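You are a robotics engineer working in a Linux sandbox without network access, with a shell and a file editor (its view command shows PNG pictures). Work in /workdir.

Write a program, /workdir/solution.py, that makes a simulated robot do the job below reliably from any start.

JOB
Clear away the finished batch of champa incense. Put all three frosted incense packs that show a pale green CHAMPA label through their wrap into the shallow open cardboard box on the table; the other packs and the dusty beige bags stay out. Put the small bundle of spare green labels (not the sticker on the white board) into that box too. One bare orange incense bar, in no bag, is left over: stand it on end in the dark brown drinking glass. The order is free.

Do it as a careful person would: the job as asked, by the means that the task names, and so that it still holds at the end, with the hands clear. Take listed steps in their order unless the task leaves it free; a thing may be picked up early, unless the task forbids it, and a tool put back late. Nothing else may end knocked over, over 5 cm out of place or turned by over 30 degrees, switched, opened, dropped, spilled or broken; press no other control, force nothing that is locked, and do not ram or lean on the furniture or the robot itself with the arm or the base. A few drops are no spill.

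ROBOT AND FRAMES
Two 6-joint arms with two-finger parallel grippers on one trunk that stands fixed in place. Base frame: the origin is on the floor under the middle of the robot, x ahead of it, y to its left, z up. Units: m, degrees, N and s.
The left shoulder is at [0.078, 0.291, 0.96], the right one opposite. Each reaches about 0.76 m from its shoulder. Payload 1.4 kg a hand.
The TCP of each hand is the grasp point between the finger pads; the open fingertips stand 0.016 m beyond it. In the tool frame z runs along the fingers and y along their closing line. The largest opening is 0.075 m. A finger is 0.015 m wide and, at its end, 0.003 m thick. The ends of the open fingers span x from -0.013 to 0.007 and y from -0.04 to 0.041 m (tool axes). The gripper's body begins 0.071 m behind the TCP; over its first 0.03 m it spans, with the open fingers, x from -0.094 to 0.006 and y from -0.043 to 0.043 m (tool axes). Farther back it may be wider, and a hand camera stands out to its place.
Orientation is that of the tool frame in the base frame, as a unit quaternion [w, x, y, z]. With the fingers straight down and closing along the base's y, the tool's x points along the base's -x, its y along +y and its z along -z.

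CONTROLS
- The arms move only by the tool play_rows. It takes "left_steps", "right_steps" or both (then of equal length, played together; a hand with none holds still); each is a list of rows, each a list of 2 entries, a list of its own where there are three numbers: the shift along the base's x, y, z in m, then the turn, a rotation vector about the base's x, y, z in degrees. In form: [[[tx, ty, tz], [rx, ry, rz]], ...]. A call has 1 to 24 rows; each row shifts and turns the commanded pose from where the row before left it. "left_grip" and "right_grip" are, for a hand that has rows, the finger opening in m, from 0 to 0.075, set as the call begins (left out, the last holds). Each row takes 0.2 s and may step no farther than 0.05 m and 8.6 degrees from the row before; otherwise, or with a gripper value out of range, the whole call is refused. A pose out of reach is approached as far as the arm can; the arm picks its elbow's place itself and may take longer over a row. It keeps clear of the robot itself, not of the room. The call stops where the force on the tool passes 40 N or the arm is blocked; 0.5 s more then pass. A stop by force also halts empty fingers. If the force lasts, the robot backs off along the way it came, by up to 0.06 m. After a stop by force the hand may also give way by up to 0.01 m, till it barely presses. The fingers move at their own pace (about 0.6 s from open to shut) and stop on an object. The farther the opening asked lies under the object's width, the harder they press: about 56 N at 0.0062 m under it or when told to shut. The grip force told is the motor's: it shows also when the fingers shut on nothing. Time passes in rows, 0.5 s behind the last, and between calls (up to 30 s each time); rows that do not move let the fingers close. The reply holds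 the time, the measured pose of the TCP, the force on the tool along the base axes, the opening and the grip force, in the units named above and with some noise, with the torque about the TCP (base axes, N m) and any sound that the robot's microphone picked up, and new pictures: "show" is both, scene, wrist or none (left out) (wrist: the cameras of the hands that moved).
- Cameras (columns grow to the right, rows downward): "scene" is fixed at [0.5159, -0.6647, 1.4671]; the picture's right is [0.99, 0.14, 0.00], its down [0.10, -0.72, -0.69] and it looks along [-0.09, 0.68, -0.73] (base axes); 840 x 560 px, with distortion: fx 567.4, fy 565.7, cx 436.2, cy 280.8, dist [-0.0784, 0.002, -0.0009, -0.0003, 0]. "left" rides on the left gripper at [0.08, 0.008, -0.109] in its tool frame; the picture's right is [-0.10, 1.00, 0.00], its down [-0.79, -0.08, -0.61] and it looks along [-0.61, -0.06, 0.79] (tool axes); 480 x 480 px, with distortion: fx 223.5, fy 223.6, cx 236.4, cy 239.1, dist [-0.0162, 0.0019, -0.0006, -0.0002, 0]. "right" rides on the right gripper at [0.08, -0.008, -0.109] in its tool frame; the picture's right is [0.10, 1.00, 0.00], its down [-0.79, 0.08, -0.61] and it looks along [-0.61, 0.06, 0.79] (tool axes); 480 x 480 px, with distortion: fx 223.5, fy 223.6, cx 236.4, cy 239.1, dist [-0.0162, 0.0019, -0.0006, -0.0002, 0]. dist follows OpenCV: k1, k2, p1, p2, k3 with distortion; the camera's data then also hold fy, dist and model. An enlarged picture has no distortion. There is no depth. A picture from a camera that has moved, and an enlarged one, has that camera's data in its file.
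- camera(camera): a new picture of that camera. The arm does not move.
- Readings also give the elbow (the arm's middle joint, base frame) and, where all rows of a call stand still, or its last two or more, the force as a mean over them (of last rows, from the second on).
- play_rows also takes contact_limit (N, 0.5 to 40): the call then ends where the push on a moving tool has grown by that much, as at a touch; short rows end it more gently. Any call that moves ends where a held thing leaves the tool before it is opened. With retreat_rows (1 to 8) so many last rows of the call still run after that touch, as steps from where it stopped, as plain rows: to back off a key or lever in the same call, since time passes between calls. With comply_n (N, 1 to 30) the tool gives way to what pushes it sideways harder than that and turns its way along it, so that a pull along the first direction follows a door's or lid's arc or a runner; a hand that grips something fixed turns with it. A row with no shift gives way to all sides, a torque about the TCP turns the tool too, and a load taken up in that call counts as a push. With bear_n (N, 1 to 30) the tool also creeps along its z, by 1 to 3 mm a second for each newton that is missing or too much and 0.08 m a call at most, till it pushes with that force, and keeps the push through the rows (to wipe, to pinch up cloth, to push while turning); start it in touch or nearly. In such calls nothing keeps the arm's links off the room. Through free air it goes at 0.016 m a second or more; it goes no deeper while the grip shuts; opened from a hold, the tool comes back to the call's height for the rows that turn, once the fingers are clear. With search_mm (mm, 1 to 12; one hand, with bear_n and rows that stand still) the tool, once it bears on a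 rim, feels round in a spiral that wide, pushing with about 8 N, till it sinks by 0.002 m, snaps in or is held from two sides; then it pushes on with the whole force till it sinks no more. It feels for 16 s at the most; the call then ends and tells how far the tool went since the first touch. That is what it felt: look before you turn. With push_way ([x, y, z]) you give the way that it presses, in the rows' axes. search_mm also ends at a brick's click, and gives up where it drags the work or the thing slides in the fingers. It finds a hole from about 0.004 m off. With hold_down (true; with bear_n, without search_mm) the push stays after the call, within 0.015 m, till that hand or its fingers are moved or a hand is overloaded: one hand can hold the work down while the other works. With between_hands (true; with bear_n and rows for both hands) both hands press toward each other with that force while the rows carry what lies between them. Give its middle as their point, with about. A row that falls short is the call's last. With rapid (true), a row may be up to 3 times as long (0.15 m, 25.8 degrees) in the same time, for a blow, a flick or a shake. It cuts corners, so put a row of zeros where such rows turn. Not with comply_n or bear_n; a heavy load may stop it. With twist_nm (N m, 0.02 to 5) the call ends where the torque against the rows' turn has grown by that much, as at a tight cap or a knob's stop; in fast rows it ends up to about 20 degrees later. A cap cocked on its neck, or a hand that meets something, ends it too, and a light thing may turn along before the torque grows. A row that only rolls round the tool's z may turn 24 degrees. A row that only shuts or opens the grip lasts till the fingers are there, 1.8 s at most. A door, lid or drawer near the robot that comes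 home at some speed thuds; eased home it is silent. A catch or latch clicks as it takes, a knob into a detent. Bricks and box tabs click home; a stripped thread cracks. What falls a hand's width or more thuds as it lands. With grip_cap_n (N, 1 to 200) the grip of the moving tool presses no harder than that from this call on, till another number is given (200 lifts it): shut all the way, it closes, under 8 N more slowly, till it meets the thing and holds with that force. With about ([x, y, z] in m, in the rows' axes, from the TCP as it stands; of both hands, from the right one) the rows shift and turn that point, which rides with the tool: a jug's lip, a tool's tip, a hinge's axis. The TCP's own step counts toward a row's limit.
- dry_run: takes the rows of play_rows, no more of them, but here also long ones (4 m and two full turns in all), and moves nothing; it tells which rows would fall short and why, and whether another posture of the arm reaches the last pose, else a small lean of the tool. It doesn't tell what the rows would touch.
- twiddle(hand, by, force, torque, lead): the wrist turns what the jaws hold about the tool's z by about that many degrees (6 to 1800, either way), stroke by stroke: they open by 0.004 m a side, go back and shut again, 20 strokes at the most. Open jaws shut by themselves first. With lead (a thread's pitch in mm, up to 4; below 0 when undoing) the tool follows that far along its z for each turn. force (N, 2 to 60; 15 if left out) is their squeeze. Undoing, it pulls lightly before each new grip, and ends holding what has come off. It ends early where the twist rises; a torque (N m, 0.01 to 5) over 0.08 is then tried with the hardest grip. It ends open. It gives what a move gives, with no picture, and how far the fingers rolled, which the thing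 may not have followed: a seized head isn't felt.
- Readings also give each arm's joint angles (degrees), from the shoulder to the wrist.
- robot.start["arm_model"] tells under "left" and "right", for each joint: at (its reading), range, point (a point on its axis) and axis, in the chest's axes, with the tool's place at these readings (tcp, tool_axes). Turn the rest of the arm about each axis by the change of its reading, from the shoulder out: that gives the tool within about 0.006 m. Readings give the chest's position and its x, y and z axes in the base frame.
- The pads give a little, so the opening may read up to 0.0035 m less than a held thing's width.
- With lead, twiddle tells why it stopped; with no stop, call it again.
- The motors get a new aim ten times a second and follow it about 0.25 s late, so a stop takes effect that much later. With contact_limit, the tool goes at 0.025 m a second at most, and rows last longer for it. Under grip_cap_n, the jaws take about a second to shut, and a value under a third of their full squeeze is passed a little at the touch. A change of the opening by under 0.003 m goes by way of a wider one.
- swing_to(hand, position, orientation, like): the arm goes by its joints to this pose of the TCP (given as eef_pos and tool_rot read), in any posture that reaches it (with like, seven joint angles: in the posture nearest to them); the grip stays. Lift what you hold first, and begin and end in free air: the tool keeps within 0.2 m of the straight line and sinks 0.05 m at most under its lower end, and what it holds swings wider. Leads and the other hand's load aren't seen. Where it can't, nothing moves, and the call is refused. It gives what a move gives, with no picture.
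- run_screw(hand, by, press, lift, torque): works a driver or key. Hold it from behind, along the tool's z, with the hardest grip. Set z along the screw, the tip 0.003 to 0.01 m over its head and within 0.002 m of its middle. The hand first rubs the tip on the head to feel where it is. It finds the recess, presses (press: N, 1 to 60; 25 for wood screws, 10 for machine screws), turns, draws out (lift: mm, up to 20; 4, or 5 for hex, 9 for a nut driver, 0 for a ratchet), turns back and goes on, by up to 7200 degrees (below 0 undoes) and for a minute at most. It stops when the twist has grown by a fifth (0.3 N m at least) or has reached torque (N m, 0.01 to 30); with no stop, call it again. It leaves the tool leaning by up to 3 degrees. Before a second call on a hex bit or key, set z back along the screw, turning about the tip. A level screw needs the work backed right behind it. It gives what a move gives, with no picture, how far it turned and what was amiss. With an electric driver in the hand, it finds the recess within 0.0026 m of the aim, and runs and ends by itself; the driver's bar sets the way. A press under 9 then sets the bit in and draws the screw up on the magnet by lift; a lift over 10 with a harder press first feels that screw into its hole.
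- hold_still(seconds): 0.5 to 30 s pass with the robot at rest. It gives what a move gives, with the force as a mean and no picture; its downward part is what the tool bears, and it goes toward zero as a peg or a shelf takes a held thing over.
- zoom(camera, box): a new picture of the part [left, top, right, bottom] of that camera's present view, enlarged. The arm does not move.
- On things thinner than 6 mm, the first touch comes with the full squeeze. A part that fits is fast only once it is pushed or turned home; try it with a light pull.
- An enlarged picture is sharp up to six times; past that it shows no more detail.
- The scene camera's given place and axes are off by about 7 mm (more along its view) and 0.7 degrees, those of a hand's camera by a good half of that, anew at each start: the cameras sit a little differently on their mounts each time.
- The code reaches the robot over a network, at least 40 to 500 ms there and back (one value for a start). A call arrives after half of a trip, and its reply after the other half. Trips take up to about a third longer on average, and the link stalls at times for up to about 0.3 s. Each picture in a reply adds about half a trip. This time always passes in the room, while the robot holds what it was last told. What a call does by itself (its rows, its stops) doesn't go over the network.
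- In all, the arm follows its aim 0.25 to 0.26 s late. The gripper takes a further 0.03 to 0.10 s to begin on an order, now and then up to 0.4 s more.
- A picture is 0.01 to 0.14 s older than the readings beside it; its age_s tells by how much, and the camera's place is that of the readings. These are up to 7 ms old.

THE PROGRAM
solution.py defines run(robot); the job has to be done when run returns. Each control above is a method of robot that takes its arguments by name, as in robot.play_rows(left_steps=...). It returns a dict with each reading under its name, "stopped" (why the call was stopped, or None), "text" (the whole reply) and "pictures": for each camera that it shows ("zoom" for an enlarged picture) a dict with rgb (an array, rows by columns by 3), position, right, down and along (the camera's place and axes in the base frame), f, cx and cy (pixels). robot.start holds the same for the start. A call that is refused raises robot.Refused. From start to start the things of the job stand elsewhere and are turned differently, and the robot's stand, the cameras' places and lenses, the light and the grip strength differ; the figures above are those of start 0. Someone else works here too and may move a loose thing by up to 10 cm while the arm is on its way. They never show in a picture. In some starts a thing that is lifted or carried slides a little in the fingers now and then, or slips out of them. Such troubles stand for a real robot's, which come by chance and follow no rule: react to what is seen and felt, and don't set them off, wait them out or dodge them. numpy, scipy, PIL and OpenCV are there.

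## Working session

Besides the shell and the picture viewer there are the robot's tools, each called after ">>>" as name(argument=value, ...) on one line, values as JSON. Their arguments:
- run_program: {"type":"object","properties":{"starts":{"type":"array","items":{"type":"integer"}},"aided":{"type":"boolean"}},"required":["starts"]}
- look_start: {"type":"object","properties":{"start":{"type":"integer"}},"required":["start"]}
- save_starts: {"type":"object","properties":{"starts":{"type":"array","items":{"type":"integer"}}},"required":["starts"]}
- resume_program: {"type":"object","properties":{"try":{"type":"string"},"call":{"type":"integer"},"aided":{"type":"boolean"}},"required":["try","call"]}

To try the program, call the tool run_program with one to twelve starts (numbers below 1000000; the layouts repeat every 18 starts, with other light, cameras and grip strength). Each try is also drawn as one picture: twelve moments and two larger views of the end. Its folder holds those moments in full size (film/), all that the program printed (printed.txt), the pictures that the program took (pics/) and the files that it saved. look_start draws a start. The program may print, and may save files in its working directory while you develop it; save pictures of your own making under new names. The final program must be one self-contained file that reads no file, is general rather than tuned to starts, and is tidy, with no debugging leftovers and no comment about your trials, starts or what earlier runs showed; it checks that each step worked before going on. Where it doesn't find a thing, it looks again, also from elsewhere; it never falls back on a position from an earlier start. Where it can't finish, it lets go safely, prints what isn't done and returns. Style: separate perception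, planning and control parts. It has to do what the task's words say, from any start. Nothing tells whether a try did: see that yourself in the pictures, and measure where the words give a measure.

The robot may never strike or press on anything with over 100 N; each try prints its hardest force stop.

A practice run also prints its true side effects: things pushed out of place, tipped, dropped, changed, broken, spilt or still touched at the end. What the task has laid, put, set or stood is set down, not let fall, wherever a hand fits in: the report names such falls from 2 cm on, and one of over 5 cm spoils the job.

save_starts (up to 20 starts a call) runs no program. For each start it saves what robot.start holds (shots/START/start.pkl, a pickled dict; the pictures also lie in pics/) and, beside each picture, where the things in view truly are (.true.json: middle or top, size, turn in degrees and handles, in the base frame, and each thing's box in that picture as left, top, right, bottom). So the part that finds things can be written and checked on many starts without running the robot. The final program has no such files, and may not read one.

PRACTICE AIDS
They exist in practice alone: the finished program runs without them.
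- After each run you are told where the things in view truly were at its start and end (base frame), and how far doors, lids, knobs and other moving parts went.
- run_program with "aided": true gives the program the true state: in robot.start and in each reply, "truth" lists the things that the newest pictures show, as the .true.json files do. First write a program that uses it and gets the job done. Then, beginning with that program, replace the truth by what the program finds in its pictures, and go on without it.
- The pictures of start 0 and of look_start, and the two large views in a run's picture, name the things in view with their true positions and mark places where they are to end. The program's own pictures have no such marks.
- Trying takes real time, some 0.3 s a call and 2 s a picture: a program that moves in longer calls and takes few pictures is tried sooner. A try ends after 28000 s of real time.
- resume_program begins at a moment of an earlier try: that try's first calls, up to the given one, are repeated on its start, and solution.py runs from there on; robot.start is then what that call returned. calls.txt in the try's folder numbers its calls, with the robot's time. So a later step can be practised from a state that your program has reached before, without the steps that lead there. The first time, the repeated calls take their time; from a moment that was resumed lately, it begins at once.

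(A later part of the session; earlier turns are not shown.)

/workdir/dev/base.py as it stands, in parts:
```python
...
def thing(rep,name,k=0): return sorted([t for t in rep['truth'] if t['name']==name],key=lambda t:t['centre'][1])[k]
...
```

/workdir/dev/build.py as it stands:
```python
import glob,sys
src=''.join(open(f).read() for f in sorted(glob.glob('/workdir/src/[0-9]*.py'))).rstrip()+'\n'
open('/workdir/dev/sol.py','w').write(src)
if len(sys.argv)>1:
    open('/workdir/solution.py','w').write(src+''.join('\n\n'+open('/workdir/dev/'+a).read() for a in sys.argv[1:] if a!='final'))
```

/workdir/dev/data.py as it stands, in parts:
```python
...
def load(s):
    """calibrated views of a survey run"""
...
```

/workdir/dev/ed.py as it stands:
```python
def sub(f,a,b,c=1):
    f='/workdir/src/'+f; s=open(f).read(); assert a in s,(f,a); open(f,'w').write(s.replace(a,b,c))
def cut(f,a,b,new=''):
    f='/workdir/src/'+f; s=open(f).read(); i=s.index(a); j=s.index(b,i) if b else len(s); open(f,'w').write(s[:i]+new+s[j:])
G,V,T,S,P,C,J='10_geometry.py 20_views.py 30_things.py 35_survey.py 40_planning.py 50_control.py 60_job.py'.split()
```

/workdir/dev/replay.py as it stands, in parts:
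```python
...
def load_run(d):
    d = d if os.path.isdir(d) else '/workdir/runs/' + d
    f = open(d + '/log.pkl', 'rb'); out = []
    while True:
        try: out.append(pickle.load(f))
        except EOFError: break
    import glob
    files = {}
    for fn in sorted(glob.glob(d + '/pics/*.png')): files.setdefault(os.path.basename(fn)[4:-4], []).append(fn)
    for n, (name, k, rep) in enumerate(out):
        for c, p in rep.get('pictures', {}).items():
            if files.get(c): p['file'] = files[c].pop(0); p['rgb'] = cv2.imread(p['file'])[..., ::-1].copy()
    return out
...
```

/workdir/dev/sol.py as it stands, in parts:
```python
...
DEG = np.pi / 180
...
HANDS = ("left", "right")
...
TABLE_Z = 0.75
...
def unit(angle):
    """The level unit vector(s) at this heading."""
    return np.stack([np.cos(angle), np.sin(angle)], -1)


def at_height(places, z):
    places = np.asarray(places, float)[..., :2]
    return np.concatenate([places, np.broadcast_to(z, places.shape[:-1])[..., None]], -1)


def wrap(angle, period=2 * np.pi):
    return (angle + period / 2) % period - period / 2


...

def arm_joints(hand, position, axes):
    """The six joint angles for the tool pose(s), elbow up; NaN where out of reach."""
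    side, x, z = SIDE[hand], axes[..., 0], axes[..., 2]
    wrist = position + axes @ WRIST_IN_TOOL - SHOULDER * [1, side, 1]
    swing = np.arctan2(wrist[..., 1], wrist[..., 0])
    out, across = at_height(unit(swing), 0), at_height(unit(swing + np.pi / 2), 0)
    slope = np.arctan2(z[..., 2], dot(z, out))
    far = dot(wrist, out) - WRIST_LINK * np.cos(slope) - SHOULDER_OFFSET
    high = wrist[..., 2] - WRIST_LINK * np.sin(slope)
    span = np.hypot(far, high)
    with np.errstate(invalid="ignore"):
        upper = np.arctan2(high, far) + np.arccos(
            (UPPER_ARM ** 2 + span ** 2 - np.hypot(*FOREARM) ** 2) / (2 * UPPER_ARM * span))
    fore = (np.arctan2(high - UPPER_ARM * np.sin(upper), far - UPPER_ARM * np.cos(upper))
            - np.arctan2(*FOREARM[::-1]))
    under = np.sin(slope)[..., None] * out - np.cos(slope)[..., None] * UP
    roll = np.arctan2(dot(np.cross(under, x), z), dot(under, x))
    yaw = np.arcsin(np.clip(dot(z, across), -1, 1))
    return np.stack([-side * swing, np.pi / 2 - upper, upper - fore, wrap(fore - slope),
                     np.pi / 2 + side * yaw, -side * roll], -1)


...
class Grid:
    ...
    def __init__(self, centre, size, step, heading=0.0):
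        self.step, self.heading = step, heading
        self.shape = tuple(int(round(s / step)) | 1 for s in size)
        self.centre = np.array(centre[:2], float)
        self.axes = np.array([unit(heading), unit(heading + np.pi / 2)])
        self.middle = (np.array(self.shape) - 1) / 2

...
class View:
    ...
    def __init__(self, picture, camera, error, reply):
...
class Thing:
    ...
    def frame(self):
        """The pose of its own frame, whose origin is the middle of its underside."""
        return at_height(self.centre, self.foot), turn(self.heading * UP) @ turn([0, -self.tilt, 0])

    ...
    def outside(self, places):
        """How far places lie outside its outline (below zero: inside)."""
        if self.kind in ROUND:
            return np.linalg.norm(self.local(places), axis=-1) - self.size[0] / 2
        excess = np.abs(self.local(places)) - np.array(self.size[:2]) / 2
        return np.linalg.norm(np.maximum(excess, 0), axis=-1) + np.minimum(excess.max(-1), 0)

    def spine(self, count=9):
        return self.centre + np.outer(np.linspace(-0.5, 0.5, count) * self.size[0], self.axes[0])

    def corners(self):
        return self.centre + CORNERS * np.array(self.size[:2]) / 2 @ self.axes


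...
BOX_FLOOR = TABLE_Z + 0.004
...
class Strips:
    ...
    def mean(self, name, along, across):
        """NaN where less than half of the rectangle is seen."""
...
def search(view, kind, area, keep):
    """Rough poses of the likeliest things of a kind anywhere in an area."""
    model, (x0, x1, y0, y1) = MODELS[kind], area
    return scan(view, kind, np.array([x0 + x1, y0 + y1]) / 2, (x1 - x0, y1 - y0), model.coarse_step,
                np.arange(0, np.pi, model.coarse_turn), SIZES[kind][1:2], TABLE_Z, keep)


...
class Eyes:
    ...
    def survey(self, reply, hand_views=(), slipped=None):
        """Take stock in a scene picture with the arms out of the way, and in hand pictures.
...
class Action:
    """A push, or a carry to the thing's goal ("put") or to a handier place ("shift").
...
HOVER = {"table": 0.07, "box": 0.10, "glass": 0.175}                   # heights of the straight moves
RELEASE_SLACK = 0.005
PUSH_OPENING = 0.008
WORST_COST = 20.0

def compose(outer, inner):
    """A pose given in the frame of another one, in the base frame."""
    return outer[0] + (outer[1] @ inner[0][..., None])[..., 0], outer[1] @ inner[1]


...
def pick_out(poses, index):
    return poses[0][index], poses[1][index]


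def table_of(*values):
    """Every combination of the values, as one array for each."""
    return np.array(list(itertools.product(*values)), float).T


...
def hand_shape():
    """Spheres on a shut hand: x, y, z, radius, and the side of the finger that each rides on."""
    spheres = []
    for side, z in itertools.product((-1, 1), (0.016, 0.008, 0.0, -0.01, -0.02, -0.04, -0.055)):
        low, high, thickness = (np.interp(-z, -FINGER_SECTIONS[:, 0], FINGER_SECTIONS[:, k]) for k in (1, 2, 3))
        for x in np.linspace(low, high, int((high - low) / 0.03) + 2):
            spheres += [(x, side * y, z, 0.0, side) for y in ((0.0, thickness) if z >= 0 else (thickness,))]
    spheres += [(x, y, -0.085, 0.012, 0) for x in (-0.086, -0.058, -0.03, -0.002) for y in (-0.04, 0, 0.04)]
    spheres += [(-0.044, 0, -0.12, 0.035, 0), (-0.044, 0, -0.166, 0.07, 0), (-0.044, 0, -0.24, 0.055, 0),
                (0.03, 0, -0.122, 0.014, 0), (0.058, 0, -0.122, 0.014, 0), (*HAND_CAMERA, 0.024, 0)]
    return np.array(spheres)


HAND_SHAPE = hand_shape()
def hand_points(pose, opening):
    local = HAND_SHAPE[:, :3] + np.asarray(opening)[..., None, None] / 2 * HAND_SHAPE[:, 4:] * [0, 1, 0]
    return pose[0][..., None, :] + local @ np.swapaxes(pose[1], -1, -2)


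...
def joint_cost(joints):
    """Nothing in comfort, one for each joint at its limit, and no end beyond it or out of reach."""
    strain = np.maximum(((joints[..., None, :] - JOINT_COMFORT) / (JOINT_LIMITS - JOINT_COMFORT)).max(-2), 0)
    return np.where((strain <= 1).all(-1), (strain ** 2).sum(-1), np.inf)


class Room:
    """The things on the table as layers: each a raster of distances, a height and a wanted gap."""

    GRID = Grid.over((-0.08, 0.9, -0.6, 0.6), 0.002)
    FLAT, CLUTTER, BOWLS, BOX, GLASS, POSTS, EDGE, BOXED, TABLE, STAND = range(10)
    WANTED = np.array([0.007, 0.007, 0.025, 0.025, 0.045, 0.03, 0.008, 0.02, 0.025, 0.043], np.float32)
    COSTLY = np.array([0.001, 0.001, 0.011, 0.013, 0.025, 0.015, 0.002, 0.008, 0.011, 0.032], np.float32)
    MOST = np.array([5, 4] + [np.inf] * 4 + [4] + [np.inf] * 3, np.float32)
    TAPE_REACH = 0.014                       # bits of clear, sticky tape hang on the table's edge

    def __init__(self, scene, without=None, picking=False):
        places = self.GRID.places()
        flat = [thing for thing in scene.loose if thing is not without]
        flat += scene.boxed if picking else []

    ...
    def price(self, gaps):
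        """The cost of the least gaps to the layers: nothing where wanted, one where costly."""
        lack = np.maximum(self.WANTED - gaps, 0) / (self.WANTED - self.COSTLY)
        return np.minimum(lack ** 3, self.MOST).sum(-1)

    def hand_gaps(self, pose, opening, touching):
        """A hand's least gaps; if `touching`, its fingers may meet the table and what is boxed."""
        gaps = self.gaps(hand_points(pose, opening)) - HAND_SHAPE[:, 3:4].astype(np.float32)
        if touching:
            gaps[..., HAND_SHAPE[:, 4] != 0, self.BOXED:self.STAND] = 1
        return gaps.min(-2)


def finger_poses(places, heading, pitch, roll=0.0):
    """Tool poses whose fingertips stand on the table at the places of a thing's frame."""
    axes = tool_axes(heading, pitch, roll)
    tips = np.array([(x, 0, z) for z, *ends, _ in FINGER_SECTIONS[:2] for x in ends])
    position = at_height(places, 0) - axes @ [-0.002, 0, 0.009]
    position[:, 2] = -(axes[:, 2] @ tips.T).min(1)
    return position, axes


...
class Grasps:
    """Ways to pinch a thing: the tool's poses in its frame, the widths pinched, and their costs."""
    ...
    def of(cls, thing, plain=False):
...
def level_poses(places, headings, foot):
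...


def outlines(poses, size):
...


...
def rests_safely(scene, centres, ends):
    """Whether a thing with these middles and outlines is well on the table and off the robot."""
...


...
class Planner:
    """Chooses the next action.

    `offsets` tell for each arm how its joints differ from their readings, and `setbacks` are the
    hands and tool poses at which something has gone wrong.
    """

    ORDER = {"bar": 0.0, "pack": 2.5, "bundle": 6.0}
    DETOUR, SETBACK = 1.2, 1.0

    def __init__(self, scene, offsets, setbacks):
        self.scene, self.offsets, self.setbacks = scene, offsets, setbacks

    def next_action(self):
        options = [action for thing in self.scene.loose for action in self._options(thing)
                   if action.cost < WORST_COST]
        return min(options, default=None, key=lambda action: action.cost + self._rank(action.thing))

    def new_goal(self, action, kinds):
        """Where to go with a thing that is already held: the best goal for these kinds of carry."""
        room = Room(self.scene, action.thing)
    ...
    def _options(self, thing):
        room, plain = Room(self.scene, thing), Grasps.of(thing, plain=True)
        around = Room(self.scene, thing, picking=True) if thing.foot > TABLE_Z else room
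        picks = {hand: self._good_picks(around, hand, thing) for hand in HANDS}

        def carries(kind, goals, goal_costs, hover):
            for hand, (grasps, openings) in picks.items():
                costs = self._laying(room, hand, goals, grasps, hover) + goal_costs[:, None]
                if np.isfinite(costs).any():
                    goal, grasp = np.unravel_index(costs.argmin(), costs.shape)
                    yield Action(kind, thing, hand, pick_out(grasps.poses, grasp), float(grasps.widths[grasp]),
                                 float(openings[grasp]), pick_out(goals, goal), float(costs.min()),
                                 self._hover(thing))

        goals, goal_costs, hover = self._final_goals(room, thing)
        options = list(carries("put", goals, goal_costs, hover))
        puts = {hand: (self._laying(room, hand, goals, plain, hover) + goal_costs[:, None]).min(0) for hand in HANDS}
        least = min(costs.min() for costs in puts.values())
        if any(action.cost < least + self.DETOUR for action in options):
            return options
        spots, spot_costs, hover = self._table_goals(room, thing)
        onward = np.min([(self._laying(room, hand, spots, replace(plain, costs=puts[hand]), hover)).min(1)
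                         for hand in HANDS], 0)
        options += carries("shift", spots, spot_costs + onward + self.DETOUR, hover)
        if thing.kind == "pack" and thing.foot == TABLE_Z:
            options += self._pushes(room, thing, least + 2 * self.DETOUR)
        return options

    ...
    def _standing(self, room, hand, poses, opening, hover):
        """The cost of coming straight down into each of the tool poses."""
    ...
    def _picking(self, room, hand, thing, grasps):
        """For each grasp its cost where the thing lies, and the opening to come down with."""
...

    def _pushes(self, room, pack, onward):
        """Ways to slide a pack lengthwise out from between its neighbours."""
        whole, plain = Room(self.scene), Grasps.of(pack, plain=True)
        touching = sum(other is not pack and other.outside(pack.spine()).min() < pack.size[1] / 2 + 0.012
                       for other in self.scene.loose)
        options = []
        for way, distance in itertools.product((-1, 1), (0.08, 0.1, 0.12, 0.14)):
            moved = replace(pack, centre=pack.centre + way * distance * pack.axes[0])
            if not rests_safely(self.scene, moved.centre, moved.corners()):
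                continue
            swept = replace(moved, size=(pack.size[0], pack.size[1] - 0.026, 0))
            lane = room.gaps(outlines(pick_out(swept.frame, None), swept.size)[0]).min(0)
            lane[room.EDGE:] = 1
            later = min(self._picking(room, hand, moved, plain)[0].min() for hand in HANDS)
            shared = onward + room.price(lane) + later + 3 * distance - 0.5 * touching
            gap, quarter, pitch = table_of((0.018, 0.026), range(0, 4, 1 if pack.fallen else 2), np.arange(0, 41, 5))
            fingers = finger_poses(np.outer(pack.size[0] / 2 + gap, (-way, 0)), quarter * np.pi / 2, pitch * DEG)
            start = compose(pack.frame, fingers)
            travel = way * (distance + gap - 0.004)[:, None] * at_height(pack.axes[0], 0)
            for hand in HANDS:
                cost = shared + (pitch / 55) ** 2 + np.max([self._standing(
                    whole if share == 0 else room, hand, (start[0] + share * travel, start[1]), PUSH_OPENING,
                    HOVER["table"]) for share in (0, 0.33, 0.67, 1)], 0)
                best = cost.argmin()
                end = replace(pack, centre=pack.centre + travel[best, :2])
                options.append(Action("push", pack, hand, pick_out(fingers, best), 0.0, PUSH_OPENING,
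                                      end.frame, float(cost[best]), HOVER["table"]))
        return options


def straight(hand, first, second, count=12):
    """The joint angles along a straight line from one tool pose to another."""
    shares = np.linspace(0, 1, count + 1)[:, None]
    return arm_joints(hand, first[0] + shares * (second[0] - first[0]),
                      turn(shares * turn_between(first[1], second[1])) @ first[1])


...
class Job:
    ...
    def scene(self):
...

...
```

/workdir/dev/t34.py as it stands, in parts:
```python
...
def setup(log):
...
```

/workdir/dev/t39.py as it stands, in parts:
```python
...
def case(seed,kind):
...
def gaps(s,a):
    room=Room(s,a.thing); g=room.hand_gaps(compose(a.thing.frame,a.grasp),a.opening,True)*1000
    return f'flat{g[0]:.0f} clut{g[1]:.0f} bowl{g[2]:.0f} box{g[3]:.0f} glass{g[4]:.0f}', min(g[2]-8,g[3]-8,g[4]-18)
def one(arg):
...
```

```bash
cd /workdir/dev; cat replay.py; cat > t40.py <<'EOF'
from t39 import *
from PIL import Image
import json
log=load_run('016_start113'); r,e,n0=setup(log); rep=log[n0][2]
def pic(n,c='scene'):
    d=json.load(open(f'/workdir/runs/015_start113/pics/{n}_{c}.json')); d['rgb']=np.array(Image.open(f'/workdir/runs/015_start113/pics/{n}_{c}.png').convert('RGB')); return d
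e.close_up=lambda v,p:v
for n in (133,143,153,167):
    e.scene.boxed=[replace(t,centre=e.scene.box.centre,foot=BOX_FLOOR) for t in e.scene.loose if t.kind=='pack'] or e.scene.boxed; e.scene.bar_stands=True; e.scene.loose=[]
    e.survey({**rep,'pictures':{'scene':pic(n)}}); s=e.scene
    print(n,[th(t) for t in s.bowls+s.loose])
    a=Planner(s,e.errors,[]).next_action()
    if a:
        p,R=compose(a.thing.frame,a.grasp); print('  ',a.kind,a.cost,gaps(s,a),a.opening,p*1000,'cam',(p+R@[0.08,0.008,-0.109])*1000, 'head',np.degrees(np.arctan2(-R[1,0],-R[0,0])))
        s2=copy.copy(s); s2.loose=[replace(t,view=None) for t in s.loose]; s2.boxed=[replace(t,view=None) for t in s.boxed]; pickle.dump((s2,e.errors),open(f'/tmp/b113_{n}.pkl','wb'))
for n in (135,146,156): d=pic(n,'left'); print(n,d['position'],np.degrees(np.arctan2(d['along'][1],d['along'][0])))
EOF
python t40.py
```

```text
import pickle, cv2, numpy as np, os, json
def load_run(d):
    d = d if os.path.isdir(d) else '/workdir/runs/' + d
    f = open(d + '/log.pkl', 'rb'); out = []
    while True:
        try: out.append(pickle.load(f))
        except EOFError: break
    import glob
    files = {}
    for fn in sorted(glob.glob(d + '/pics/*.png')): files.setdefault(os.path.basename(fn)[4:-4], []).append(fn)
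    for n, (name, k, rep) in enumerate(out):
        for c, p in rep.get('pictures', {}).items():
            if files.get(c): p['file'] = files[c].pop(0); p['rgb'] = cv2.imread(p['file'])[..., ::-1].copy()
    return out
class Done(BaseException): pass
class Replay:
    class Refused(Exception): pass
    def __init__(s, log, stop=None): s.log = log; s.start = log[0][2]; s.n = 0; s.stop = stop
    def play_rows(s, **k):
        s.n += 1
        while s.n < len(s.log) and s.log[s.n][0] != 'play_rows': s.n += 1
        if s.n >= len(s.log) or (s.stop and s.n > s.stop): raise Done()
        return s.log[s.n][2]
    def zoom(s, camera, box):
        best, n = (0.5, None), s.n + 1
        while n < len(s.log) and s.log[n][0] == 'zoom':
            b = s.log[n][1]['box']
            i = max(0, min(b[2], box[2]) - max(b[0], box[0])) * max(0, min(b[3], box[3]) - max(b[1], box[1]))
            i /= (box[2] - box[0]) * (box[3] - box[1])
            if i > best[0] and s.log[n][1]['camera'] == camera: best = (i, s.log[n][2])
            n += 1
        return best[1] or {'pictures': {'zoom': s.log[s.n][2]['pictures'][camera]}}
133 ['bowl [ 425. -462.] 0 s0.90 z750 tilt0', 'bowl [656. 238.] 0 s0.75 z750 tilt0', 'bundle [683. 140.] 67 s0.86 z750 tilt0']
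   shift 9.545820875239082 ('flat942 clut17 bowl-1 box137 glass103', np.float32(-9.367748)) 0.064 [670. 146. 765.] cam [552. 203. 799.] head -22.500000000000036
143 ['bowl [ 424. -462.] 0 s0.90 z750 tilt0', 'bowl [656. 239.] 0 s0.74 z750 tilt0', 'bundle [644. 164.] 75 s0.88 z750 tilt0']
   shift 14.171380892633653 ('flat942 clut14 bowl-6 box142 glass127', np.float32(-13.946279)) 0.058 [630. 168. 765.] cam [504. 210. 792.] head -14.99999999999999
153 ['bowl [ 425. -462.] 0 s0.90 z750 tilt0', 'bowl [684. 208.] 0 s0.78 z750 tilt0', 'bundle [645. 149.] 75 s0.82 z750 tilt0']
   shift 10.069502924157836 ('flat942 clut50 bowl-0 box113 glass111', np.float32(-8.106168)) 0.06302654824574366 [631. 150. 765.] cam [500. 151. 799.] head 2.9999999999999747
167 ['bowl [ 425. -462.] 0 s0.90 z750 tilt0', 'bowl [713. 226.] 0 s0.68 z750 tilt0']
135 [0.5978, 0.2304, 0.8243] -42.423043160346346
146 [0.5158, 0.2044, 0.8324] -17.946312855683473
156 [0.507, 0.1486, 0.833] -0.13305740708970165
```

```bash
cd /workdir/dev; cat > t41.py <<'EOF'
import glob,re,numpy as np
rows=[]
for d in sorted(glob.glob('/workdir/runs/01[0-4]_*')):
    L=open(d+'/trace.txt').read().splitlines(); cur=None
    for i,l in enumerate(L):
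        if l.startswith('next_action ===='): cur=l; first=True; conf=''
        if l.startswith('confirm'): conf=l
        if l.startswith('touch_down') and cur and first:
            first=False; w=cur.split(); off=[float(x) for x in re.search(r'off \[(.*)\]',l).group(1).split()]
            if w[3]=='bundle':
                nxt=L[i+1]; bad=[x for x in L[i+1:i+5] if '!!!!' in x]
                print(d[-6:],w[2],re.search(r'bundle (\[.*?\] -?\d+)',cur).group(1),re.search(r'pitch -?\d+',cur).group(0),re.search(r'open \d+',cur).group(0),w[-1],'off',off,'w',re.search(r' w ([\d.]+)',nxt).group(1),bad[0][10:50] if bad else '')
            rows.append((w[3],*off))
for k in ('bar','pack','bundle'):
    a=np.array([r[1:] for r in rows if r[0]==k]); print(k,len(a),a.mean(0).round(1),a.std(0).round(1),np.abs(a).max(0))
EOF
python t41.py
```

```text
tart63 shift [587. 146.] -75 pitch 39 open 67 3.7 off [4.0, -1.0, 2.0] w 0.0469 
tart63 put [296. -91.] 11 pitch -0 open 75 1.1 off [-0.0, -1.0, -1.0] w 0.0472 Traceback (most recent call last):
  File "/workdir/dev/t41.py", line 4, in <module>
    L=open(d+'/trace.txt').read().splitlines(); cur=None
      ~~~~^^^^^^^^^^^^^^^^
FileNotFoundError: [Errno 2] No such file or directory: '/workdir/runs/011_start58/trace.txt'
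```

```bash
cd /workdir/dev; sed -i "s#glob.glob('/workdir/runs/01\[0-4\]_\*')):#glob.glob('/workdir/runs/01[2-4]_*')):#" t41.py; python t41.py
```

```text
tart66 put [614.  62.] -45 pitch 36 open 66 1.9 off [2.0, -3.0, 3.0] w 0.0324 
tart67 put [557.  49.] 19 pitch 42 open 70 2.3 off [1.0, 1.0, 1.0] w 0.0467 
tart68 shift [517.  38.] -4 pitch -21 open 70 4.1 off [2.0, 5.0, -3.0] w 0.0471 
tart68 put [383.  53.] -41 pitch -6 open 66 1.1 off [1.0, 1.0, -2.0] w 0.0327 
tart69 put [653. 145.] -68 pitch 42 open 64 3.3 off [2.0, -2.0, 2.0] w 0.0471 
tart70 put [578. 184.] 56 pitch 27 open 69 1.7 off [4.0, 2.0, 2.0] w 0.0331 
tart71 put [566.  64.] -22 pitch 36 open 66 2.0 off [5.0, -3.0, -6.0] w 0.0327 
tart73 put [623. 132.] 30 pitch 39 open 56 2.2 off [-0.0, 1.0, -4.0] w 0.0329 
tart74 put [602. 202.] 15 pitch 42 open 53 3.4 off [3.0, 0.0, 3.0] w 0.0329 
tart76 put [593. 183.] -11 pitch 21 open 50 2.8 off [4.0, -0.0, -0.0] w 0.0329 
tart77 put [682. 138.] 67 pitch 45 open 75 8.1 off [4.0, -2.0, 0.0] w 0.0477 
tart79 put [611. 142.] 71 pitch 30 open 61 6.5 off [4.0, -3.0, 5.0] w 0.0474 
tart80 put [689. 186.] -11 pitch 42 open 49 5.9 off [2.0, -0.0, 7.0] w 0.0331 
tart81 shift [590. 148.] -75 pitch 39 open 73 3.6 off [5.0, -0.0, 2.0] w 0.0471 
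tart81 put [293. -91.] 7 pitch -0 open 75 1.1 off [4.0, 4.0, -6.0] w 0.0469 
tart82 put [598. 198.] -19 pitch 24 open 71 3.2 off [0.0, -1.0, 1.0] w 0.0329 
tart83 put [652. 199.] 86 pitch 30 open 64 5.9 off [0.0, -1.0, -1.0] w 0.0465 
tart85 put [555.  44.] 19 pitch 42 open 73 2.4 off [2.0, -0.0, 4.0] w 0.0487 
tart86 shift [517.  39.] -8 pitch -21 open 70 3.2 off [2.0, 3.0, 13.0] w 0.0475 
tart86 put [302.  67.] -56 pitch -0 open 66 1.1 off [-4.0, 2.0, -3.0] w 0.0329 
tart87 put [650. 144.] -68 pitch 42 open 64 3.1 off [3.0, -0.0, -3.0] w 0.0468 
tart88 put [582. 185.] 56 pitch 27 open 69 1.9 off [-3.0, 1.0, 4.0] w 0.0329 
tart89 put [555.  61.] -23 pitch 36 open 66 1.7 off [1.0, 0.0, 5.0] w 0.0327 
tart90 put [679. 148.] -75 pitch 45 open 58 5.8 off [1.0, -1.0, -4.0] w 0.0465 
tart91 put [622. 133.] 30 pitch 39 open 56 2.0 off [-1.0, 4.0, -4.0] w 0.0325 
art100 put [596. 192.] -19 pitch 24 open 71 3.2 off [0.0, -1.0, -9.0] w 0.0329 
art101 put [657. 190.] -90 pitch 42 open 69 4.1 off [3.0, -0.0, -1.0] w 0.049 
art102 put [613.  64.] -45 pitch 36 open 66 1.9 off [0.0, -1.0, 2.0] w 0.0329 
art103 put [552.  44.] 19 pitch 42 open 70 2.2 off [5.0, -1.0, 0.0] w 0.0468 
tart92 put [598. 200.] 15 pitch 39 open 53 3.2 off [4.0, -2.0, -1.0] w 0.0327 
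tart93 put [688. 200.] 67 pitch 42 open 64 13.4 off [4.0, -2.0, -4.0] w 0.0 the fingers have not closed on it
tart93 put [669. 187.] 41 pitch 39 open 55 4.6 off [-2.0, 1.0, -7.0] w 0.0333 
tart94 put [593. 181.] -15 pitch 21 open 50 2.6 off [5.0, -0.0, 2.0] w 0.0329 
tart95 put [686. 136.] 67 pitch 39 open 70 10.2 off [4.0, -1.0, 5.0] w 0.0466 
tart96 put [662. 119.] 19 pitch 42 open 69 2.4 off [0.0, -4.0, -3.0] w 0.033 
tart97 put [615. 131.] 67 pitch 30 open 63 5.5 off [3.0, 1.0, 0.0] w 0.05 
tart98 put [689. 190.] -11 pitch 42 open 55 6.7 off [-0.0, -0.0, 6.0] w 0.0326 
tart99 shift [588. 152.] -75 pitch 39 open 73 3.9 off [3.0, 0.0, -0.0] w 0.0469 
tart99 put [320. -72.] 26 pitch -0 open 75 1.1 off [-1.0, -2.0, -1.0] w 0.0471 
bar 57 [ 1.   0.7 -1.5] [1.9 2.3 4.5] [ 5.  6. 17.]
pack 215 [ 0.4  0.6 -1.4] [2.1 1.8 3.9] [ 7.  9. 13.]
bundle 39 [ 1.8 -0.1  0.1] [2.3 2.  4.3] [ 5.  5. 13.]
```

```bash
cd /workdir/runs; for s in 36 54 72 76 82 89 93 100; do for f in $(ls -d 0*_start$s); do [ -f $f/trace.txt ] && grep -q "left the tool\|slipped" $f/trace.txt && ! grep -q INJECT $f/trace.txt && { echo == $f; grep -B3 "left the tool" $f/trace.txt | cut -c1-150 | sed 's/wall [0-9/]* //'; }; done; done; for s in 105 107 110 112; do echo $s; awk '{printf "%s:%.1f%s ", $1, $2-p, ($4=="zoom"?"z":""); p=$2}' 015_start$s/calls.txt | grep -o '[0-9]*:[0-9.]* [0-9]*:[0-9.]* [0-9]*:0\.[0-9] [0-9]*:[0-9.]* [0-9]*:[0-9.]* '; done
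```

```text
== 008_start36
touch_down height -1.1 off [-0. -1. -1.]
   #98 right rows 1 t 225.3 p [418.  80. 775.] F [-4. -5.  2.] w 0.0342 
   #99 right rows 4 t 226.6 p [417.  74. 847.] F [-5. -7. -2.] w 0.0342 
   #100 right rows 11 t 229.2 p [ 456. -149.  887.] F [-4. -1. -1.] w 0.0 stopped in row 9 (right hand): the held thing left the tool; th
== 010_start54
   #101 left rows 1 t 281.9 p [488. 142. 768.] F [ 0. -0.  1.] w 0.0334  
   #102 left rows 3 t 283.3 p [488. 144. 846.] F [ 5. -3. -1.] w 0.0  
note !!!! pack: it has slipped from the fingers
   #103 left rows 2 t 284.4 p [488. 144. 846.] F [ 1. -1.  0.] w 0.0 stopped in row 1 (left hand): the held thing left the tool; the comma
note !!!! pack: stopped in row 1 (left hand): the held thing left the tool
== 012_start72
touch_down height -7.1 off [-0.  2. -7.]
   #87 right rows 1 t 254.8 p [396.  64. 773.] F [-0. -2.  4.] w 0.0337  
   #88 right rows 4 t 256.4 p [394.  60. 842.] F [-0. -0. -3.] w 0.0337  
   #89 right rows 12 t 259.3 p [396. -72. 918.] F [-3. -2. -1.] w 0.0 stopped in row 8 (right hand): the held thing left the tool; the co
note !!!! stopped in row 8 (right hand): the held thing left the tool
== 012_start76
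touch_down height 0.2 off [-0. -0.  0.]
   #39 left rows 1 t 134.8 p [382. 166. 766.] F [-2.  0.  1.] w 0.0357  
   #40 left rows 3 t 136.4 p [382. 166. 843.] F [-0. -1. -2.] w 0.0357  
   #41 left rows 14 t 140.0 p [324. -63. 873.] F [ 4. -5. -1.] w 0.0 stopped in row 12 (left hand): the held thing left the tool; the comm
note !!!! stopped in row 12 (left hand): the held thing left the tool
== 014_start93
touch_down height -3.4 off [ 2.  0. -3.]
   #114 left rows 1 t 333.3 p [482. 237. 766.] F [-1.  0.  6.] w 0.0418  
   #115 left rows 4 t 335.0 p [478. 237. 843.] F [-1. -0. -2.] w 0.0304  
   #116 left rows 8 t 336.5 p [477. 237. 843.] F [ 1. -1.  0.] w 0.0002 stopped in row 1 (left hand): the held thing left the tool; the co
== 014_start100
touch_down height -8.9 off [-2. -1. -9.]
   #82 left rows 1 t 231.1 p [372. 238. 766.] F [-0.  1.  6.] w 0.0417  
   #83 left rows 3 t 232.5 p [364. 238. 846.] F [-2.  1. -2.] w 0.0195  
   #84 left rows 10 t 233.7 p [365. 235. 846.] F [ 1. -0. -0.] w 0.0 stopped in row 1 (left hand): the held thing left the tool; the comma
105
100:1.8 101:3.8 102:0.9 103:1.2 104:3.8 
107
110
112
60:2.2 61:4.2 62:0.9 63:1.3 64:3.3 
96:1.0 97:1.2 98:0.8 99:1.0 100:2.6 
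121:1.2 122:1.2 123:0.8 124:1.0 125:4.2 
```

```bash
cd /workdir/dev; cp -r ../src src_015; cat > e61.py <<'EOF'
from ed import *
cut(P,'    def _pushes(self, room, pack, onward):','def straight(hand','''    def _pushes(self, room, thing, onward):
        """Ways to slide a thing out of a tight place, with the fingertips on the table behind it."""
        whole, plain = Room(self.scene), Grasps.of(thing, plain=True)
        ways, distances, opening = self.PUSHES[thing.kind]
        touching = sum(other is not thing and other.outside(thing.spine()).min() < thing.size[1] / 2 + 0.012
                       for other in self.scene.loose)
        sideways = thing.fallen or thing.kind == "bundle"
        gap, quarter, pitch = table_of((0.018, 0.026), range(0, 4, 1 if sideways else 2), np.arange(0, 51, 5))
        options = []
        for way, distance in itertools.product(np.array(ways) * DEG, distances):
            ahead = unit(thing.heading + way)
            moved = replace(thing, centre=thing.centre + distance * ahead)
            if not rests_safely(self.scene, moved.centre, moved.corners()):
                continue
            swept = level_poses(thing.centre + np.outer((0.6, 1), distance * ahead), np.full(2, thing.heading), TABLE_Z)
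            lane = room.gaps(outlines(swept, (thing.size[0], thing.size[1] - 0.026))).min((0, 1))
            lane[room.EDGE:] = 1
            later = min(self._picking(room, hand, moved, plain)[0].min() for hand in HANDS)
            shared = onward + room.price(lane) + later + 3 * distance - 0.5 * touching + wrap(way, np.pi / 2) ** 2
            behind = np.abs(unit(way)) @ thing.size[:2] / 2 + gap
            fingers = finger_poses(np.outer(-behind, unit(way)), way + quarter * np.pi / 2, pitch * DEG)
            start = compose(thing.frame, fingers)
            travel = (distance + gap - 0.004)[:, None] * at_height(ahead, 0)
            for hand in HANDS if shared < WORST_COST else ():
                cost = shared + (pitch / 55) ** 2 + np.max([self._standing(
                    whole if share == 0 else room, hand, (start[0] + share * travel, start[1]), opening,
                    HOVER["table"]) for share in (0, 0.33, 0.67, 1)], 0)
                best = cost.argmin()
                end = replace(thing, centre=thing.centre + travel[best, :2])
                options.append(Action("push", thing, hand, pick_out(fingers, best), 0.0, opening,
                                      end.frame, float(cost[best]), HOVER["table"]))
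        return options


''')
sub(P,'''    DETOUR, SETBACK = 1.2, 1.0
''','''    DETOUR, SETBACK = 1.2, 1.0
    # For each kind the ways of a push in degrees from its length, how far it may go, and the fingers' opening.
    PUSHES = {"pack": ((0, 180), (0.08, 0.1, 0.12, 0.14), 0.008),
              "bundle": (range(0, 360, 30), (0.04, 0.06, 0.08), 0.016)}
''')
sub(P,'if thing.kind == "pack" and thing.foot == TABLE_Z:','if thing.kind in self.PUSHES and thing.foot == TABLE_Z:')
sub(P,'PUSH_OPENING = 0.008\n','')
sub(P,'COSTLY = np.array([0.001, 0.001, 0.011,','COSTLY = np.array([0.001, 0.001, 0.014,')
EOF
python e61.py; python build.py; cat > t42.py <<'EOF'
from t39 import *
for n in (133,143,153):
    s,err=pickle.load(open(f'/tmp/b113_{n}.pkl','rb')); t=s.loose[0]; t0=time.time()
    o=sorted(Planner(s,err,[])._options(t),key=lambda a:a.cost); print(n,th(t),f'{time.time()-t0:.1f}s')
    for a in o[:3]+[a for a in o if a.kind!='push'][:1]:
        p,R=compose(t.frame,a.grasp); print('   ',a.kind,a.hand,f'{a.cost:.1f}',gaps(s,a)[0],p*1000,'head %.0f pitch %.0f'%(np.degrees(np.arctan2(R[1,1],R[0,1]))-90,np.degrees(np.arcsin(-R[2,0]))),(a.goal[0]-t.frame[0])*1000)
EOF
python t42.py; timeout 3000 python t39.py 80 bundle
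```

```text
133 bundle [683. 140.] 67 s0.86 z750 tilt0 1.8s
    shift left 14.7 flat941 clut2 bowl3 box146 glass100 [683. 143. 764.] head -41 pitch 45 [-299. -107.    0.]
    put left 15.0 flat941 clut2 bowl3 box146 glass100 [683. 143. 764.] head -41 pitch 45 [-255. -246.   18.]
    push left 25.7 flat941 clut-1 bowl9 box146 glass131 [636. 160. 764.] head -23 pitch 45 [ 57. -24.   0.]
    shift left 14.7 flat941 clut2 bowl3 box146 glass100 [683. 143. 764.] head -41 pitch 45 [-299. -107.    0.]
143 bundle [644. 164.] 75 s0.88 z750 tilt0 1.8s
    push left 12.2 flat942 clut21 bowl4 box146 glass124 [679. 155. 765.] head -15 pitch 40 [-99.  26.   0.]
    push left 14.3 flat941 clut36 bowl2 box125 glass107 [680. 173. 764.] head 15 pitch 45 [-91. -24.   0.]
    push left 14.5 flat941 clut36 bowl2 box125 glass107 [680. 173. 764.] head 15 pitch 45 [-71. -19.   0.]
153 bundle [645. 149.] 75 s0.82 z750 tilt0 1.8s
    push left 15.2 flat942 clut33 bowl0 box130 glass109 [672. 141. 765.] head -15 pitch 40 [-91.  24.   0.]
    push left 15.3 flat942 clut33 bowl0 box130 glass109 [672. 141. 765.] head -15 pitch 40 [-71.  19.   0.]
    shift left 16.2 flat942 clut50 bowl-0 box113 glass111 [631. 150. 765.] head 3 pitch 39 [-258. -123.    0.]
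    shift left 16.2 flat942 clut50 bowl-0 box113 glass111 [631. 150. 765.] head 3 pitch 39 [-258. -123.    0.]
bundle bad 5 of 80 pushes 1 cost pct [ 2.  3.  5. 66.]
   13 bundle [729. 173.] -75 s  NONE (2s)
   20 bundle [728. 194.] -75 s  NONE (2s)
   30 bundle [625. 148.] 19 s0  putL 8.5 [flat943 clut29 bowl6 box172 glass145] (2s)
   53 bundle [732. 143.] -68 s  NONE (2s)
   54 bundle [674. 177.] 71 s0  putL 8.9 [flat943 clut6 bowl5 box278 glass172] (2s)
```

```bash
cd /workdir/dev; cat > e62.py <<'EOF'
from ed import *
cut(P,'    def hand_gaps(self','def finger_poses','''    def hand_gaps(self, pose, opening, touching):
        """A hand's least gaps.

        If `touching`, its fingers may meet the table and what is boxed; that also makes its height
        so sure that less room will do above a bowl than beside it.
        """
        points, radii = hand_points(pose, opening), HAND_SHAPE[:, 3:4].astype(np.float32)
        gaps = self.gaps(points) - radii
        if touching:
            gaps[..., HAND_SHAPE[:, 4] != 0, self.BOXED:self.STAND] = 1
            above = (points - radii)[..., 2] - self.tops[self.BOWLS]
            gaps[..., self.BOWLS] = np.maximum(gaps[..., self.BOWLS], 2.5 * above)
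        return gaps.min(-2)


''')
sub(P,'(0.016, 0.008, 0.0, -0.01, -0.02, -0.04, -0.055)','(0.016, 0.008, 0.0, -0.01, -0.02, -0.03, -0.04, -0.048, -0.055)')
EOF
python e62.py; python build.py; cat > t42.py <<'EOF'
from t39 import *
def limit(s,a):
    room=Room(s,a.thing); pose=compose(a.thing.frame,a.grasp); P=hand_points(pose,a.opening); r=HAND_SHAPE[:,3]
    g=np.maximum(room.gaps(P)[:,2]-r,2.5*(P[:,2]-r-room.tops[2])); k=g.argmin()
    return f'pt {HAND_SHAPE[k,:4]*1000} above {(P[k,2]-r[k]-room.tops[2])*1000:.0f} beside {(min(b.outside(P[k]) for b in s.bowls)-r[k])*1000:.0f} joint {joint_cost(arm_joints(a.hand,*pose)):.1f}'
def show(s,err,t):
    t0=time.time(); o=sorted(Planner(s,err,[])._options(t),key=lambda a:a.cost); print(th(t),[th(b)[:16] for b in s.bowls if b.centre[1]>0],f'{time.time()-t0:.1f}s')
    for a in [a for a in o if a.kind=='push'][:2]+[a for a in o if a.kind!='push'][:1]:
        p,R=compose(t.frame,a.grasp); print('   ',a.kind,a.hand[0],f'{a.cost:.1f}',gaps(s,a)[0][8:22],p[:2]*1000,'head %.0f pitch %.0f'%(np.degrees(np.arctan2(R[1,1],R[0,1]))-90,np.degrees(np.arcsin(-R[2,0]))),(a.goal[0]-t.frame[0])[:2]*1000,limit(s,a))
for n in (133,143,153):
    s,err=pickle.load(open(f'/tmp/b113_{n}.pkl','rb')); show(s,err,s.loose[0])
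for k in (13,20,30,53,54,58): show(*case(k,'bundle'))
EOF
python t42.py
```

```text
bundle [683. 140.] 67 s0.86 z750 tilt0 ['bowl [656. 238.]'] 2.1s
    push l 27.2 clut-1 bowl9 b [636. 160.] head -23 pitch 45 [ 57. -24.] pt [  7.  19. -40.   0.] above -6 beside 10 joint 0.0
    push l 36.2 clut20 bowl17  [708. 130.] head -23 pitch 50 [-87.  36.] pt [  7.  24. -55.   0.] above 0 beside 17 joint 0.1
    shift l 17.8 clut36 bowl-1  [676. 142.] head -14 pitch 39 [-322.  -77.] pt [  7.  19. -40.   0.] above -1 beside -6 joint 0.3
bundle [644. 164.] 75 s0.88 z750 tilt0 ['bowl [656. 239.]'] 2.0s
    push l 12.2 clut21 bowl4 b [679. 155.] head -15 pitch 40 [-99.  26.] pt [  7.  19. -40.   0.] above -2 beside 3 joint 0.1
    push l 14.3 clut36 bowl2 b [680. 173.] head 15 pitch 45 [-91. -24.] pt [-12.  12. -20.   0.] above -6 beside 2 joint 0.0
bundle [645. 149.] 75 s0.82 z750 tilt0 ['bowl [684. 208.]'] 2.0s
    push l 15.2 clut33 bowl0 b [672. 141.] head -15 pitch 40 [-91.  24.] pt [-12.  12. -20.   0.] above -5 beside 1 joint 0.0
    push l 15.3 clut33 bowl0 b [672. 141.] head -15 pitch 40 [-71.  19.] pt [-12.  12. -20.   0.] above -5 beside 1 joint 0.0
    shift l 16.2 clut50 bowl-0  [631. 150.] head 3 pitch 39 [-258. -123.] pt [-6.  2. 16.  0.] above -37 beside -0 joint 0.0
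bundle [729. 173.] -75 s0.89 z750 tilt0 ['bowl [656. 238.]'] 1.9s
    push l inf clut2 bowl33 b [740. 131.] head -255 pitch -0 [-24.  91.] pt [-60.  19. -40.   0.] above 13 beside 23 joint inf
    push r inf clut2 bowl33 b [740. 131.] head -255 pitch -0 [-24.  91.] pt [-60.  19. -40.   0.] above 13 beside 23 joint inf
bundle [728. 194.] -75 s0.89 z750 tilt0 ['bowl [656. 238.]'] 1.9s
    push l inf clut5 bowl21 b [739. 152.] head -255 pitch -0 [-19.  71.] pt [-46.  16. -30.   0.] above 3 beside 21 joint inf
    push r inf clut5 bowl21 b [739. 152.] head -255 pitch -0 [-19.  71.] pt [-46.  16. -30.   0.] above 3 beside 21 joint inf
bundle [625. 148.] 19 s0.89 z750 tilt0 ['bowl [614. 227.]'] 2.1s
    push l 10.0 clut34 bowl6 b [658. 159.] head 19 pitch 40 [-89. -30.] pt [  7.  19. -40.   0.] above -2 beside 5 joint 0.1
    push l 10.0 clut34 bowl6 b [658. 159.] head 19 pitch 40 [-70. -24.] pt [  7.  19. -40.   0.] above -2 beside 5 joint 0.1
    put l 8.5 clut29 bowl6 b [625. 148.] head -62 pitch 36 [-238. -304.] pt [  7.  19. -40.   0.] above 1 beside 7 joint 0.1
bundle [732. 143.] -68 s0.71 z750 tilt0 ['bowl [656. 237.]'] 1.8s
    push l inf clut-12 bowl48 [778. 137.] head -188 pitch -0 [-73.  10.] pt [-60. -19. -40.   0.] above 13 beside 47 joint inf
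    push r inf clut-12 bowl48 [778. 137.] head -188 pitch -0 [-73.  10.] pt [-60. -19. -40.   0.] above 13 beside 47 joint inf
bundle [674. 177.] 71 s0.83 z750 tilt0 ['bowl [612. 237.]'] 2.0s
    push l 24.4 clut-6 bowl-2  [683. 227.] head -19 pitch 40 [-33. -97.] pt [  7. -19. -40.   0.] above -2 beside -5 joint 0.0
    push l 25.2 clut-6 bowl-2  [683. 227.] head -19 pitch 40 [-26. -78.] pt [  7. -19. -40.   0.] above -2 beside -5 joint 0.0
    put l 8.9 clut6 bowl5 bo [668. 180.] head -28 pitch 36 [-298. -369.] pt [  88.    0. -119.   24.] above -7 beside -1 joint 0.3
bundle [604. 192.] 86 s0.88 z750 tilt0 ['bowl [606. 289.]'] 2.5s
    push l 4.1 clut49 bowl23  [633. 190.] head -4 pitch 30 [-74.   5.] pt [  7.  19. -40.   0.] above 4 beside 23 joint 0.0
    push l 4.1 clut49 bowl23  [633. 190.] head -4 pitch 30 [-94.   6.] pt [  7.  19. -40.   0.] above 4 beside 23 joint 0.0
    put l 5.5 clut38 bowl10  [597. 192.] head 5 pitch 39 [-243. -339.] pt [-22.   9. -10.   0.] above -6 beside 11 joint 0.0
```

```bash
cd /workdir/dev; cat > e63.py <<'EOF'
from ed import *
cut(P,'    def _pushes(self, room, thing, onward):','def straight(hand','''    def _pushes(self, room, thing, onward):
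        """Ways to slide a thing out of a tight place, with the fingertips on the table behind it."""
        whole, plain = Room(self.scene), Grasps.of(thing, plain=True)
        ways, distances, skews, rolls = self.PUSHES[thing.kind]
        touching = sum(other is not thing and other.outside(thing.spine()).min() < thing.size[1] / 2 + 0.012
                       for other in self.scene.loose)
        gap, skew, pitch, roll = table_of((0.018, 0.026), skews, range(0, 56, 5), rolls)
        awkward = (pitch / 55) ** 2 + (roll / 30) ** 2 + (wrap(skew, 90) / 60) ** 2 + (skew % 180 == 90) * 0.5
        options = []
        for way, distance in itertools.product(np.array(ways) * DEG, distances):
            ahead = unit(thing.heading + way)
            moved = replace(thing, centre=thing.centre + distance * ahead)
            if not rests_safely(self.scene, moved.centre, moved.corners()):
                continue
            swept = level_poses(thing.centre + np.outer((0.6, 1), distance * ahead), np.full(2, thing.heading), TABLE_Z)
            lane = room.gaps(outlines(swept, (thing.size[0], thing.size[1] - 0.026))).min((0, 1))
            lane[room.EDGE:] = 1
            later = min(self._picking(room, hand, moved, plain)[0].min() for hand in HANDS)
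            shared = onward + room.price(lane) + later + 3 * distance - 0.5 * touching + wrap(way, np.pi / 2) ** 2
            behind = np.abs(unit(way)) @ thing.size[:2] / 2 + gap
            fingers = finger_poses(np.outer(-behind, unit(way)), way + skew * DEG, pitch * DEG, roll * DEG)
            start = compose(thing.frame, fingers)
            travel = (distance + gap - 0.004)[:, None] * at_height(ahead, 0)
            for hand in HANDS if shared < WORST_COST else ():
                cost = shared + awkward + np.max([self._standing(
                    whole if share == 0 else room, hand, (start[0] + share * travel, start[1]), PUSH_OPENING,
                    HOVER["table"]) for share in (0, 0.33, 0.67, 1)], 0)
                best = cost.argmin()
                end = replace(thing, centre=thing.centre + travel[best, :2])
                options.append(Action("push", thing, hand, pick_out(fingers, best), 0.0, PUSH_OPENING,
                                      end.frame, float(cost[best]), HOVER["table"]))
        return options


''')
cut(P,'    # For each kind the ways of a push','    def __init__(self, scene, offsets','''    # For each kind the ways of a push from its length, how far it may go, and the tool's skews and side leans.
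    PUSHES = {"pack": ((0, 180), (0.08, 0.1, 0.12, 0.14), range(0, 360, 90), (0,)),
              "bundle": (range(0, 360, 30), (0.04, 0.07), range(0, 360, 15), (-30, -15, 0, 15, 30))}

''')
sub(P,'WORST_COST =','PUSH_OPENING = 0.008\nWORST_COST =')
EOF
python e63.py; python build.py; sed -i "s/pitch %.0f'%(np.degrees(np.arctan2(R\[1,1\],R\[0,1\]))-90,np.degrees(np.arcsin(-R\[2,0\])))/pitch %.0f roll %.0f'%(np.degrees(np.arctan2(-R[1,0],-R[0,0])),np.degrees(np.arcsin(-R[2,0])),np.degrees(np.arctan2(R[2,1],-R[2,2])))/" t42.py; python t42.py | sed 's/ z750 tilt0//'
```

```text
bundle [683. 140.] 67 s0.86 ['bowl [656. 238.]'] 2.8s
    push l 10.0 clut20 bowl7 b [713. 167.] head 52 pitch 35 roll -30 [-67. -51.] pt [-15.  19. -40.   0.] above -2 beside 7 joint 0.4
    push l 11.0 clut20 bowl7 b [713. 167.] head 52 pitch 35 roll -30 [-43. -33.] pt [-15.  19. -40.   0.] above -2 beside 7 joint 0.4
    shift l 17.8 clut36 bowl-1  [676. 142.] head -14 pitch 39 roll -0 [-322.  -77.] pt [  7.  19. -40.   0.] above -1 beside -6 joint 0.3
bundle [644. 164.] 75 s0.88 ['bowl [656. 239.]'] 3.0s
    push l 6.5 clut55 bowl16  [671. 155.] head -0 pitch 40 roll 0 [-81.  22.] pt [  7.  19. -40.   0.] above -2 beside 16 joint 0.0
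    push l 10.7 clut41 bowl7 b [680. 173.] head -0 pitch 45 roll 15 [-81. -22.] pt [  7.  19. -40.   0.] above -3 beside 8 joint 0.1
bundle [645. 149.] 75 s0.82 ['bowl [684. 208.]'] 2.9s
    push l 6.3 clut48 bowl13  [671. 139.] head -15 pitch 40 roll 15 [-81.  22.] pt [ 4.  2. 16.  0.] above -42 beside 14 joint 0.2
    push l 6.6 clut36 bowl28  [675. 113.] head -30 pitch 40 roll 15 [-65.  65.] pt [  7.  22. -48.   0.] above 8 beside 28 joint 0.2
    shift l 16.2 clut50 bowl-0  [631. 150.] head 3 pitch 39 roll -0 [-258. -123.] pt [-6.  2. 16.  0.] above -37 beside -0 joint 0.0
bundle [729. 173.] -75 s0.89 ['bowl [656. 238.]'] 2.1s
    push l 63.2 clut-6 bowl-7  [752. 203.] head 45 pitch 50 roll -30 [-59. -59.] pt [ -2.  40. -85.  12.] above -7 beside -43 joint 0.6
    push l 69.7 clut-6 bowl-7  [752. 203.] head 45 pitch 50 roll -30 [-38. -38.] pt [ -2.  40. -85.  12.] above -7 beside -43 joint 0.6
bundle [728. 194.] -75 s0.89 ['bowl [656. 238.]'] 2.1s
    push l 81.1 clut-19 bowl-1 [752. 230.] head -60 pitch 50 roll 30 [-59. -59.] pt [  7. -24. -55.   0.] above -15 beside -10 joint 0.4
    push l 92.8 clut8 bowl-3 b [731. 154.] head 30 pitch 45 roll -30 [-22.  81.] pt [ -2.  40. -85.  12.] above -3 beside -24 joint 0.4
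bundle [625. 148.] 19 s0.89 ['bowl [614. 227.]'] 3.1s
    push l 7.0 clut26 bowl14  [667. 166.] head -71 pitch 15 roll 30 [-87. -30.] pt [  7. -22. -48.   0.] above -3 beside 15 joint 0.1
    push l 7.3 clut30 bowl24  [664. 138.] head -11 pitch 40 roll 15 [-82.  16.] pt [  7.  22. -48.   0.] above 8 beside 23 joint 0.1
    put l 8.5 clut29 bowl6 b [625. 148.] head -62 pitch 36 roll 0 [-238. -304.] pt [  7.  19. -40.   0.] above 1 beside 7 joint 0.1
bundle [732. 143.] -68 s0.71 ['bowl [656. 237.]'] 2.0s
    push l 94.5 clut-16 bowl-8 [755. 155.] head 37 pitch 55 roll -30 [-78. -32.] pt [ -2.  40. -85.  12.] above -11 beside -8 joint 0.8
    push l 103.2 clut-16 bowl-8 [755. 155.] head 37 pitch 55 roll -30 [-50. -21.] pt [ -2.  40. -85.  12.] above -11 beside -8 joint 0.8
bundle [674. 177.] 71 s0.83 ['bowl [612. 237.]'] 2.5s
    push l 16.2 clut2 bowl3 bo [680. 216.] head -34 pitch 30 roll 30 [-27. -80.] pt [  7.  16. -30.   0.] above -2 beside 2 joint 0.2
    push l 17.5 clut14 bowl9 b [677. 133.] head -64 pitch 25 roll 30 [-11.  53.] pt [  88.    0. -119.   24.] above 3 beside -23 joint 0.3
    put l 8.9 clut6 bowl5 bo [668. 180.] head -28 pitch 36 roll -0 [-298. -369.] pt [  88.    0. -119.   24.] above -7 beside -1 joint 0.3
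bundle [604. 192.] 86 s0.88 ['bowl [606. 289.]'] 3.9s
    push l 4.1 clut51 bowl27  [633. 190.] head -4 pitch 30 roll 0 [-84.   5.] pt [  7.  19. -40.   0.] above 4 beside 27 joint 0.0
    push l 4.5 clut26 bowl22  [638. 209.] head 26 pitch 35 roll -0 [-75. -37.] pt [-20.  16. -30.   0.] above 8 beside 20 joint 0.0
    put l 5.5 clut38 bowl10  [597. 192.] head 5 pitch 39 roll -0 [-243. -339.] pt [-22.   9. -10.   0.] above -6 beside 11 joint 0.0
```

```bash
cd /workdir/dev; sed -i 's/min(g\[2\]-8/min(g[2]-6/' t39.py; timeout 280 python t39.py 80 bundle; timeout 290 python t36.py
```

```text
bundle bad 4 of 80 pushes 3 cost pct [ 2.  2.  5. 66.]
   13 bundle [729. 173.] -75 s  NONE (2s)
   20 bundle [728. 194.] -75 s  NONE (2s)
   53 bundle [732. 143.] -68 s  NONE (2s)
   54 bundle [674. 177.] 71 s0  putL 8.9 [flat943 clut6 bowl5 box278 glass172] (3s)
90 L 0 e0.29 left0 put-paR 0.2 shift-baL 3.0@48 put-baR 1.8 push-paL 2.6@-32 shift-paL 1.4@39 put-paR 0.2 shift-paL 2.3@38 put-paR 1.1 put-buL 7.0
91 L 1 e0.25 left0 put-baR 2.8 push-paL 2.1@-58 put-paR 1.1 shift-paL 1.4@47 put-paR 0.2 shift-paL 2.3@40 put-paR 1.1 put-buL 2.1
74 L 2 e0.25 left0 put-baL 1.9 put-paR 0.4 push-paL 2.5@-29 shift-paL 1.4@46 put-paR 0.2 shift-paL 2.3@44 put-paR 1.1 put-buL 3.7
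57 L 3 e0.30 left0 shift-baL 3.1@46 put-baR 1.8 push-paL 2.2@-47 shift-paL 1.4@45 put-paR 0.2 shift-paL 1.4@46 put-paR 0.2 shift-paL 2.4@44 put-paR 1.1 put-buL 5.2
76 L 4 e0.20 left0 put-baL 2.3 push-paL 2.2@-42 put-paL 0.5 shift-paL 1.5@58 put-paR 0.2 shift-paL 2.4@52 put-paR 1.1 put-buL 3.0
77 L 5 e0.29 left0 shift-baR 3.4@34 put-baL 1.8 push-paL 2.2@-51 put-paL 1.1 put-paR 1.2 put-paL 2.0 push-buL 9.6@295 put-buL 1.8
60 L 6 e0.26 left0 shift-baR 3.1@35 put-baL 2.0 push-paL 2.1@-43 put-paR 0.6 put-paR 1.4 shift-paL 2.4@68 put-paR 1.1 put-buL 2.7
79 L 7 e0.25 left0 put-baR 2.2 push-paL 2.0@-47 put-paR 0.8 put-paR 1.1 put-paL 2.4 push-buL 4.5@259 put-buL 1.8
80 L 8 e0.29 left0 put-baL 2.0 push-paL 2.2@-64 put-paL 1.0 put-paL 1.4 shift-paL 2.4@37 put-paR 1.2 put-buL 7.0
```

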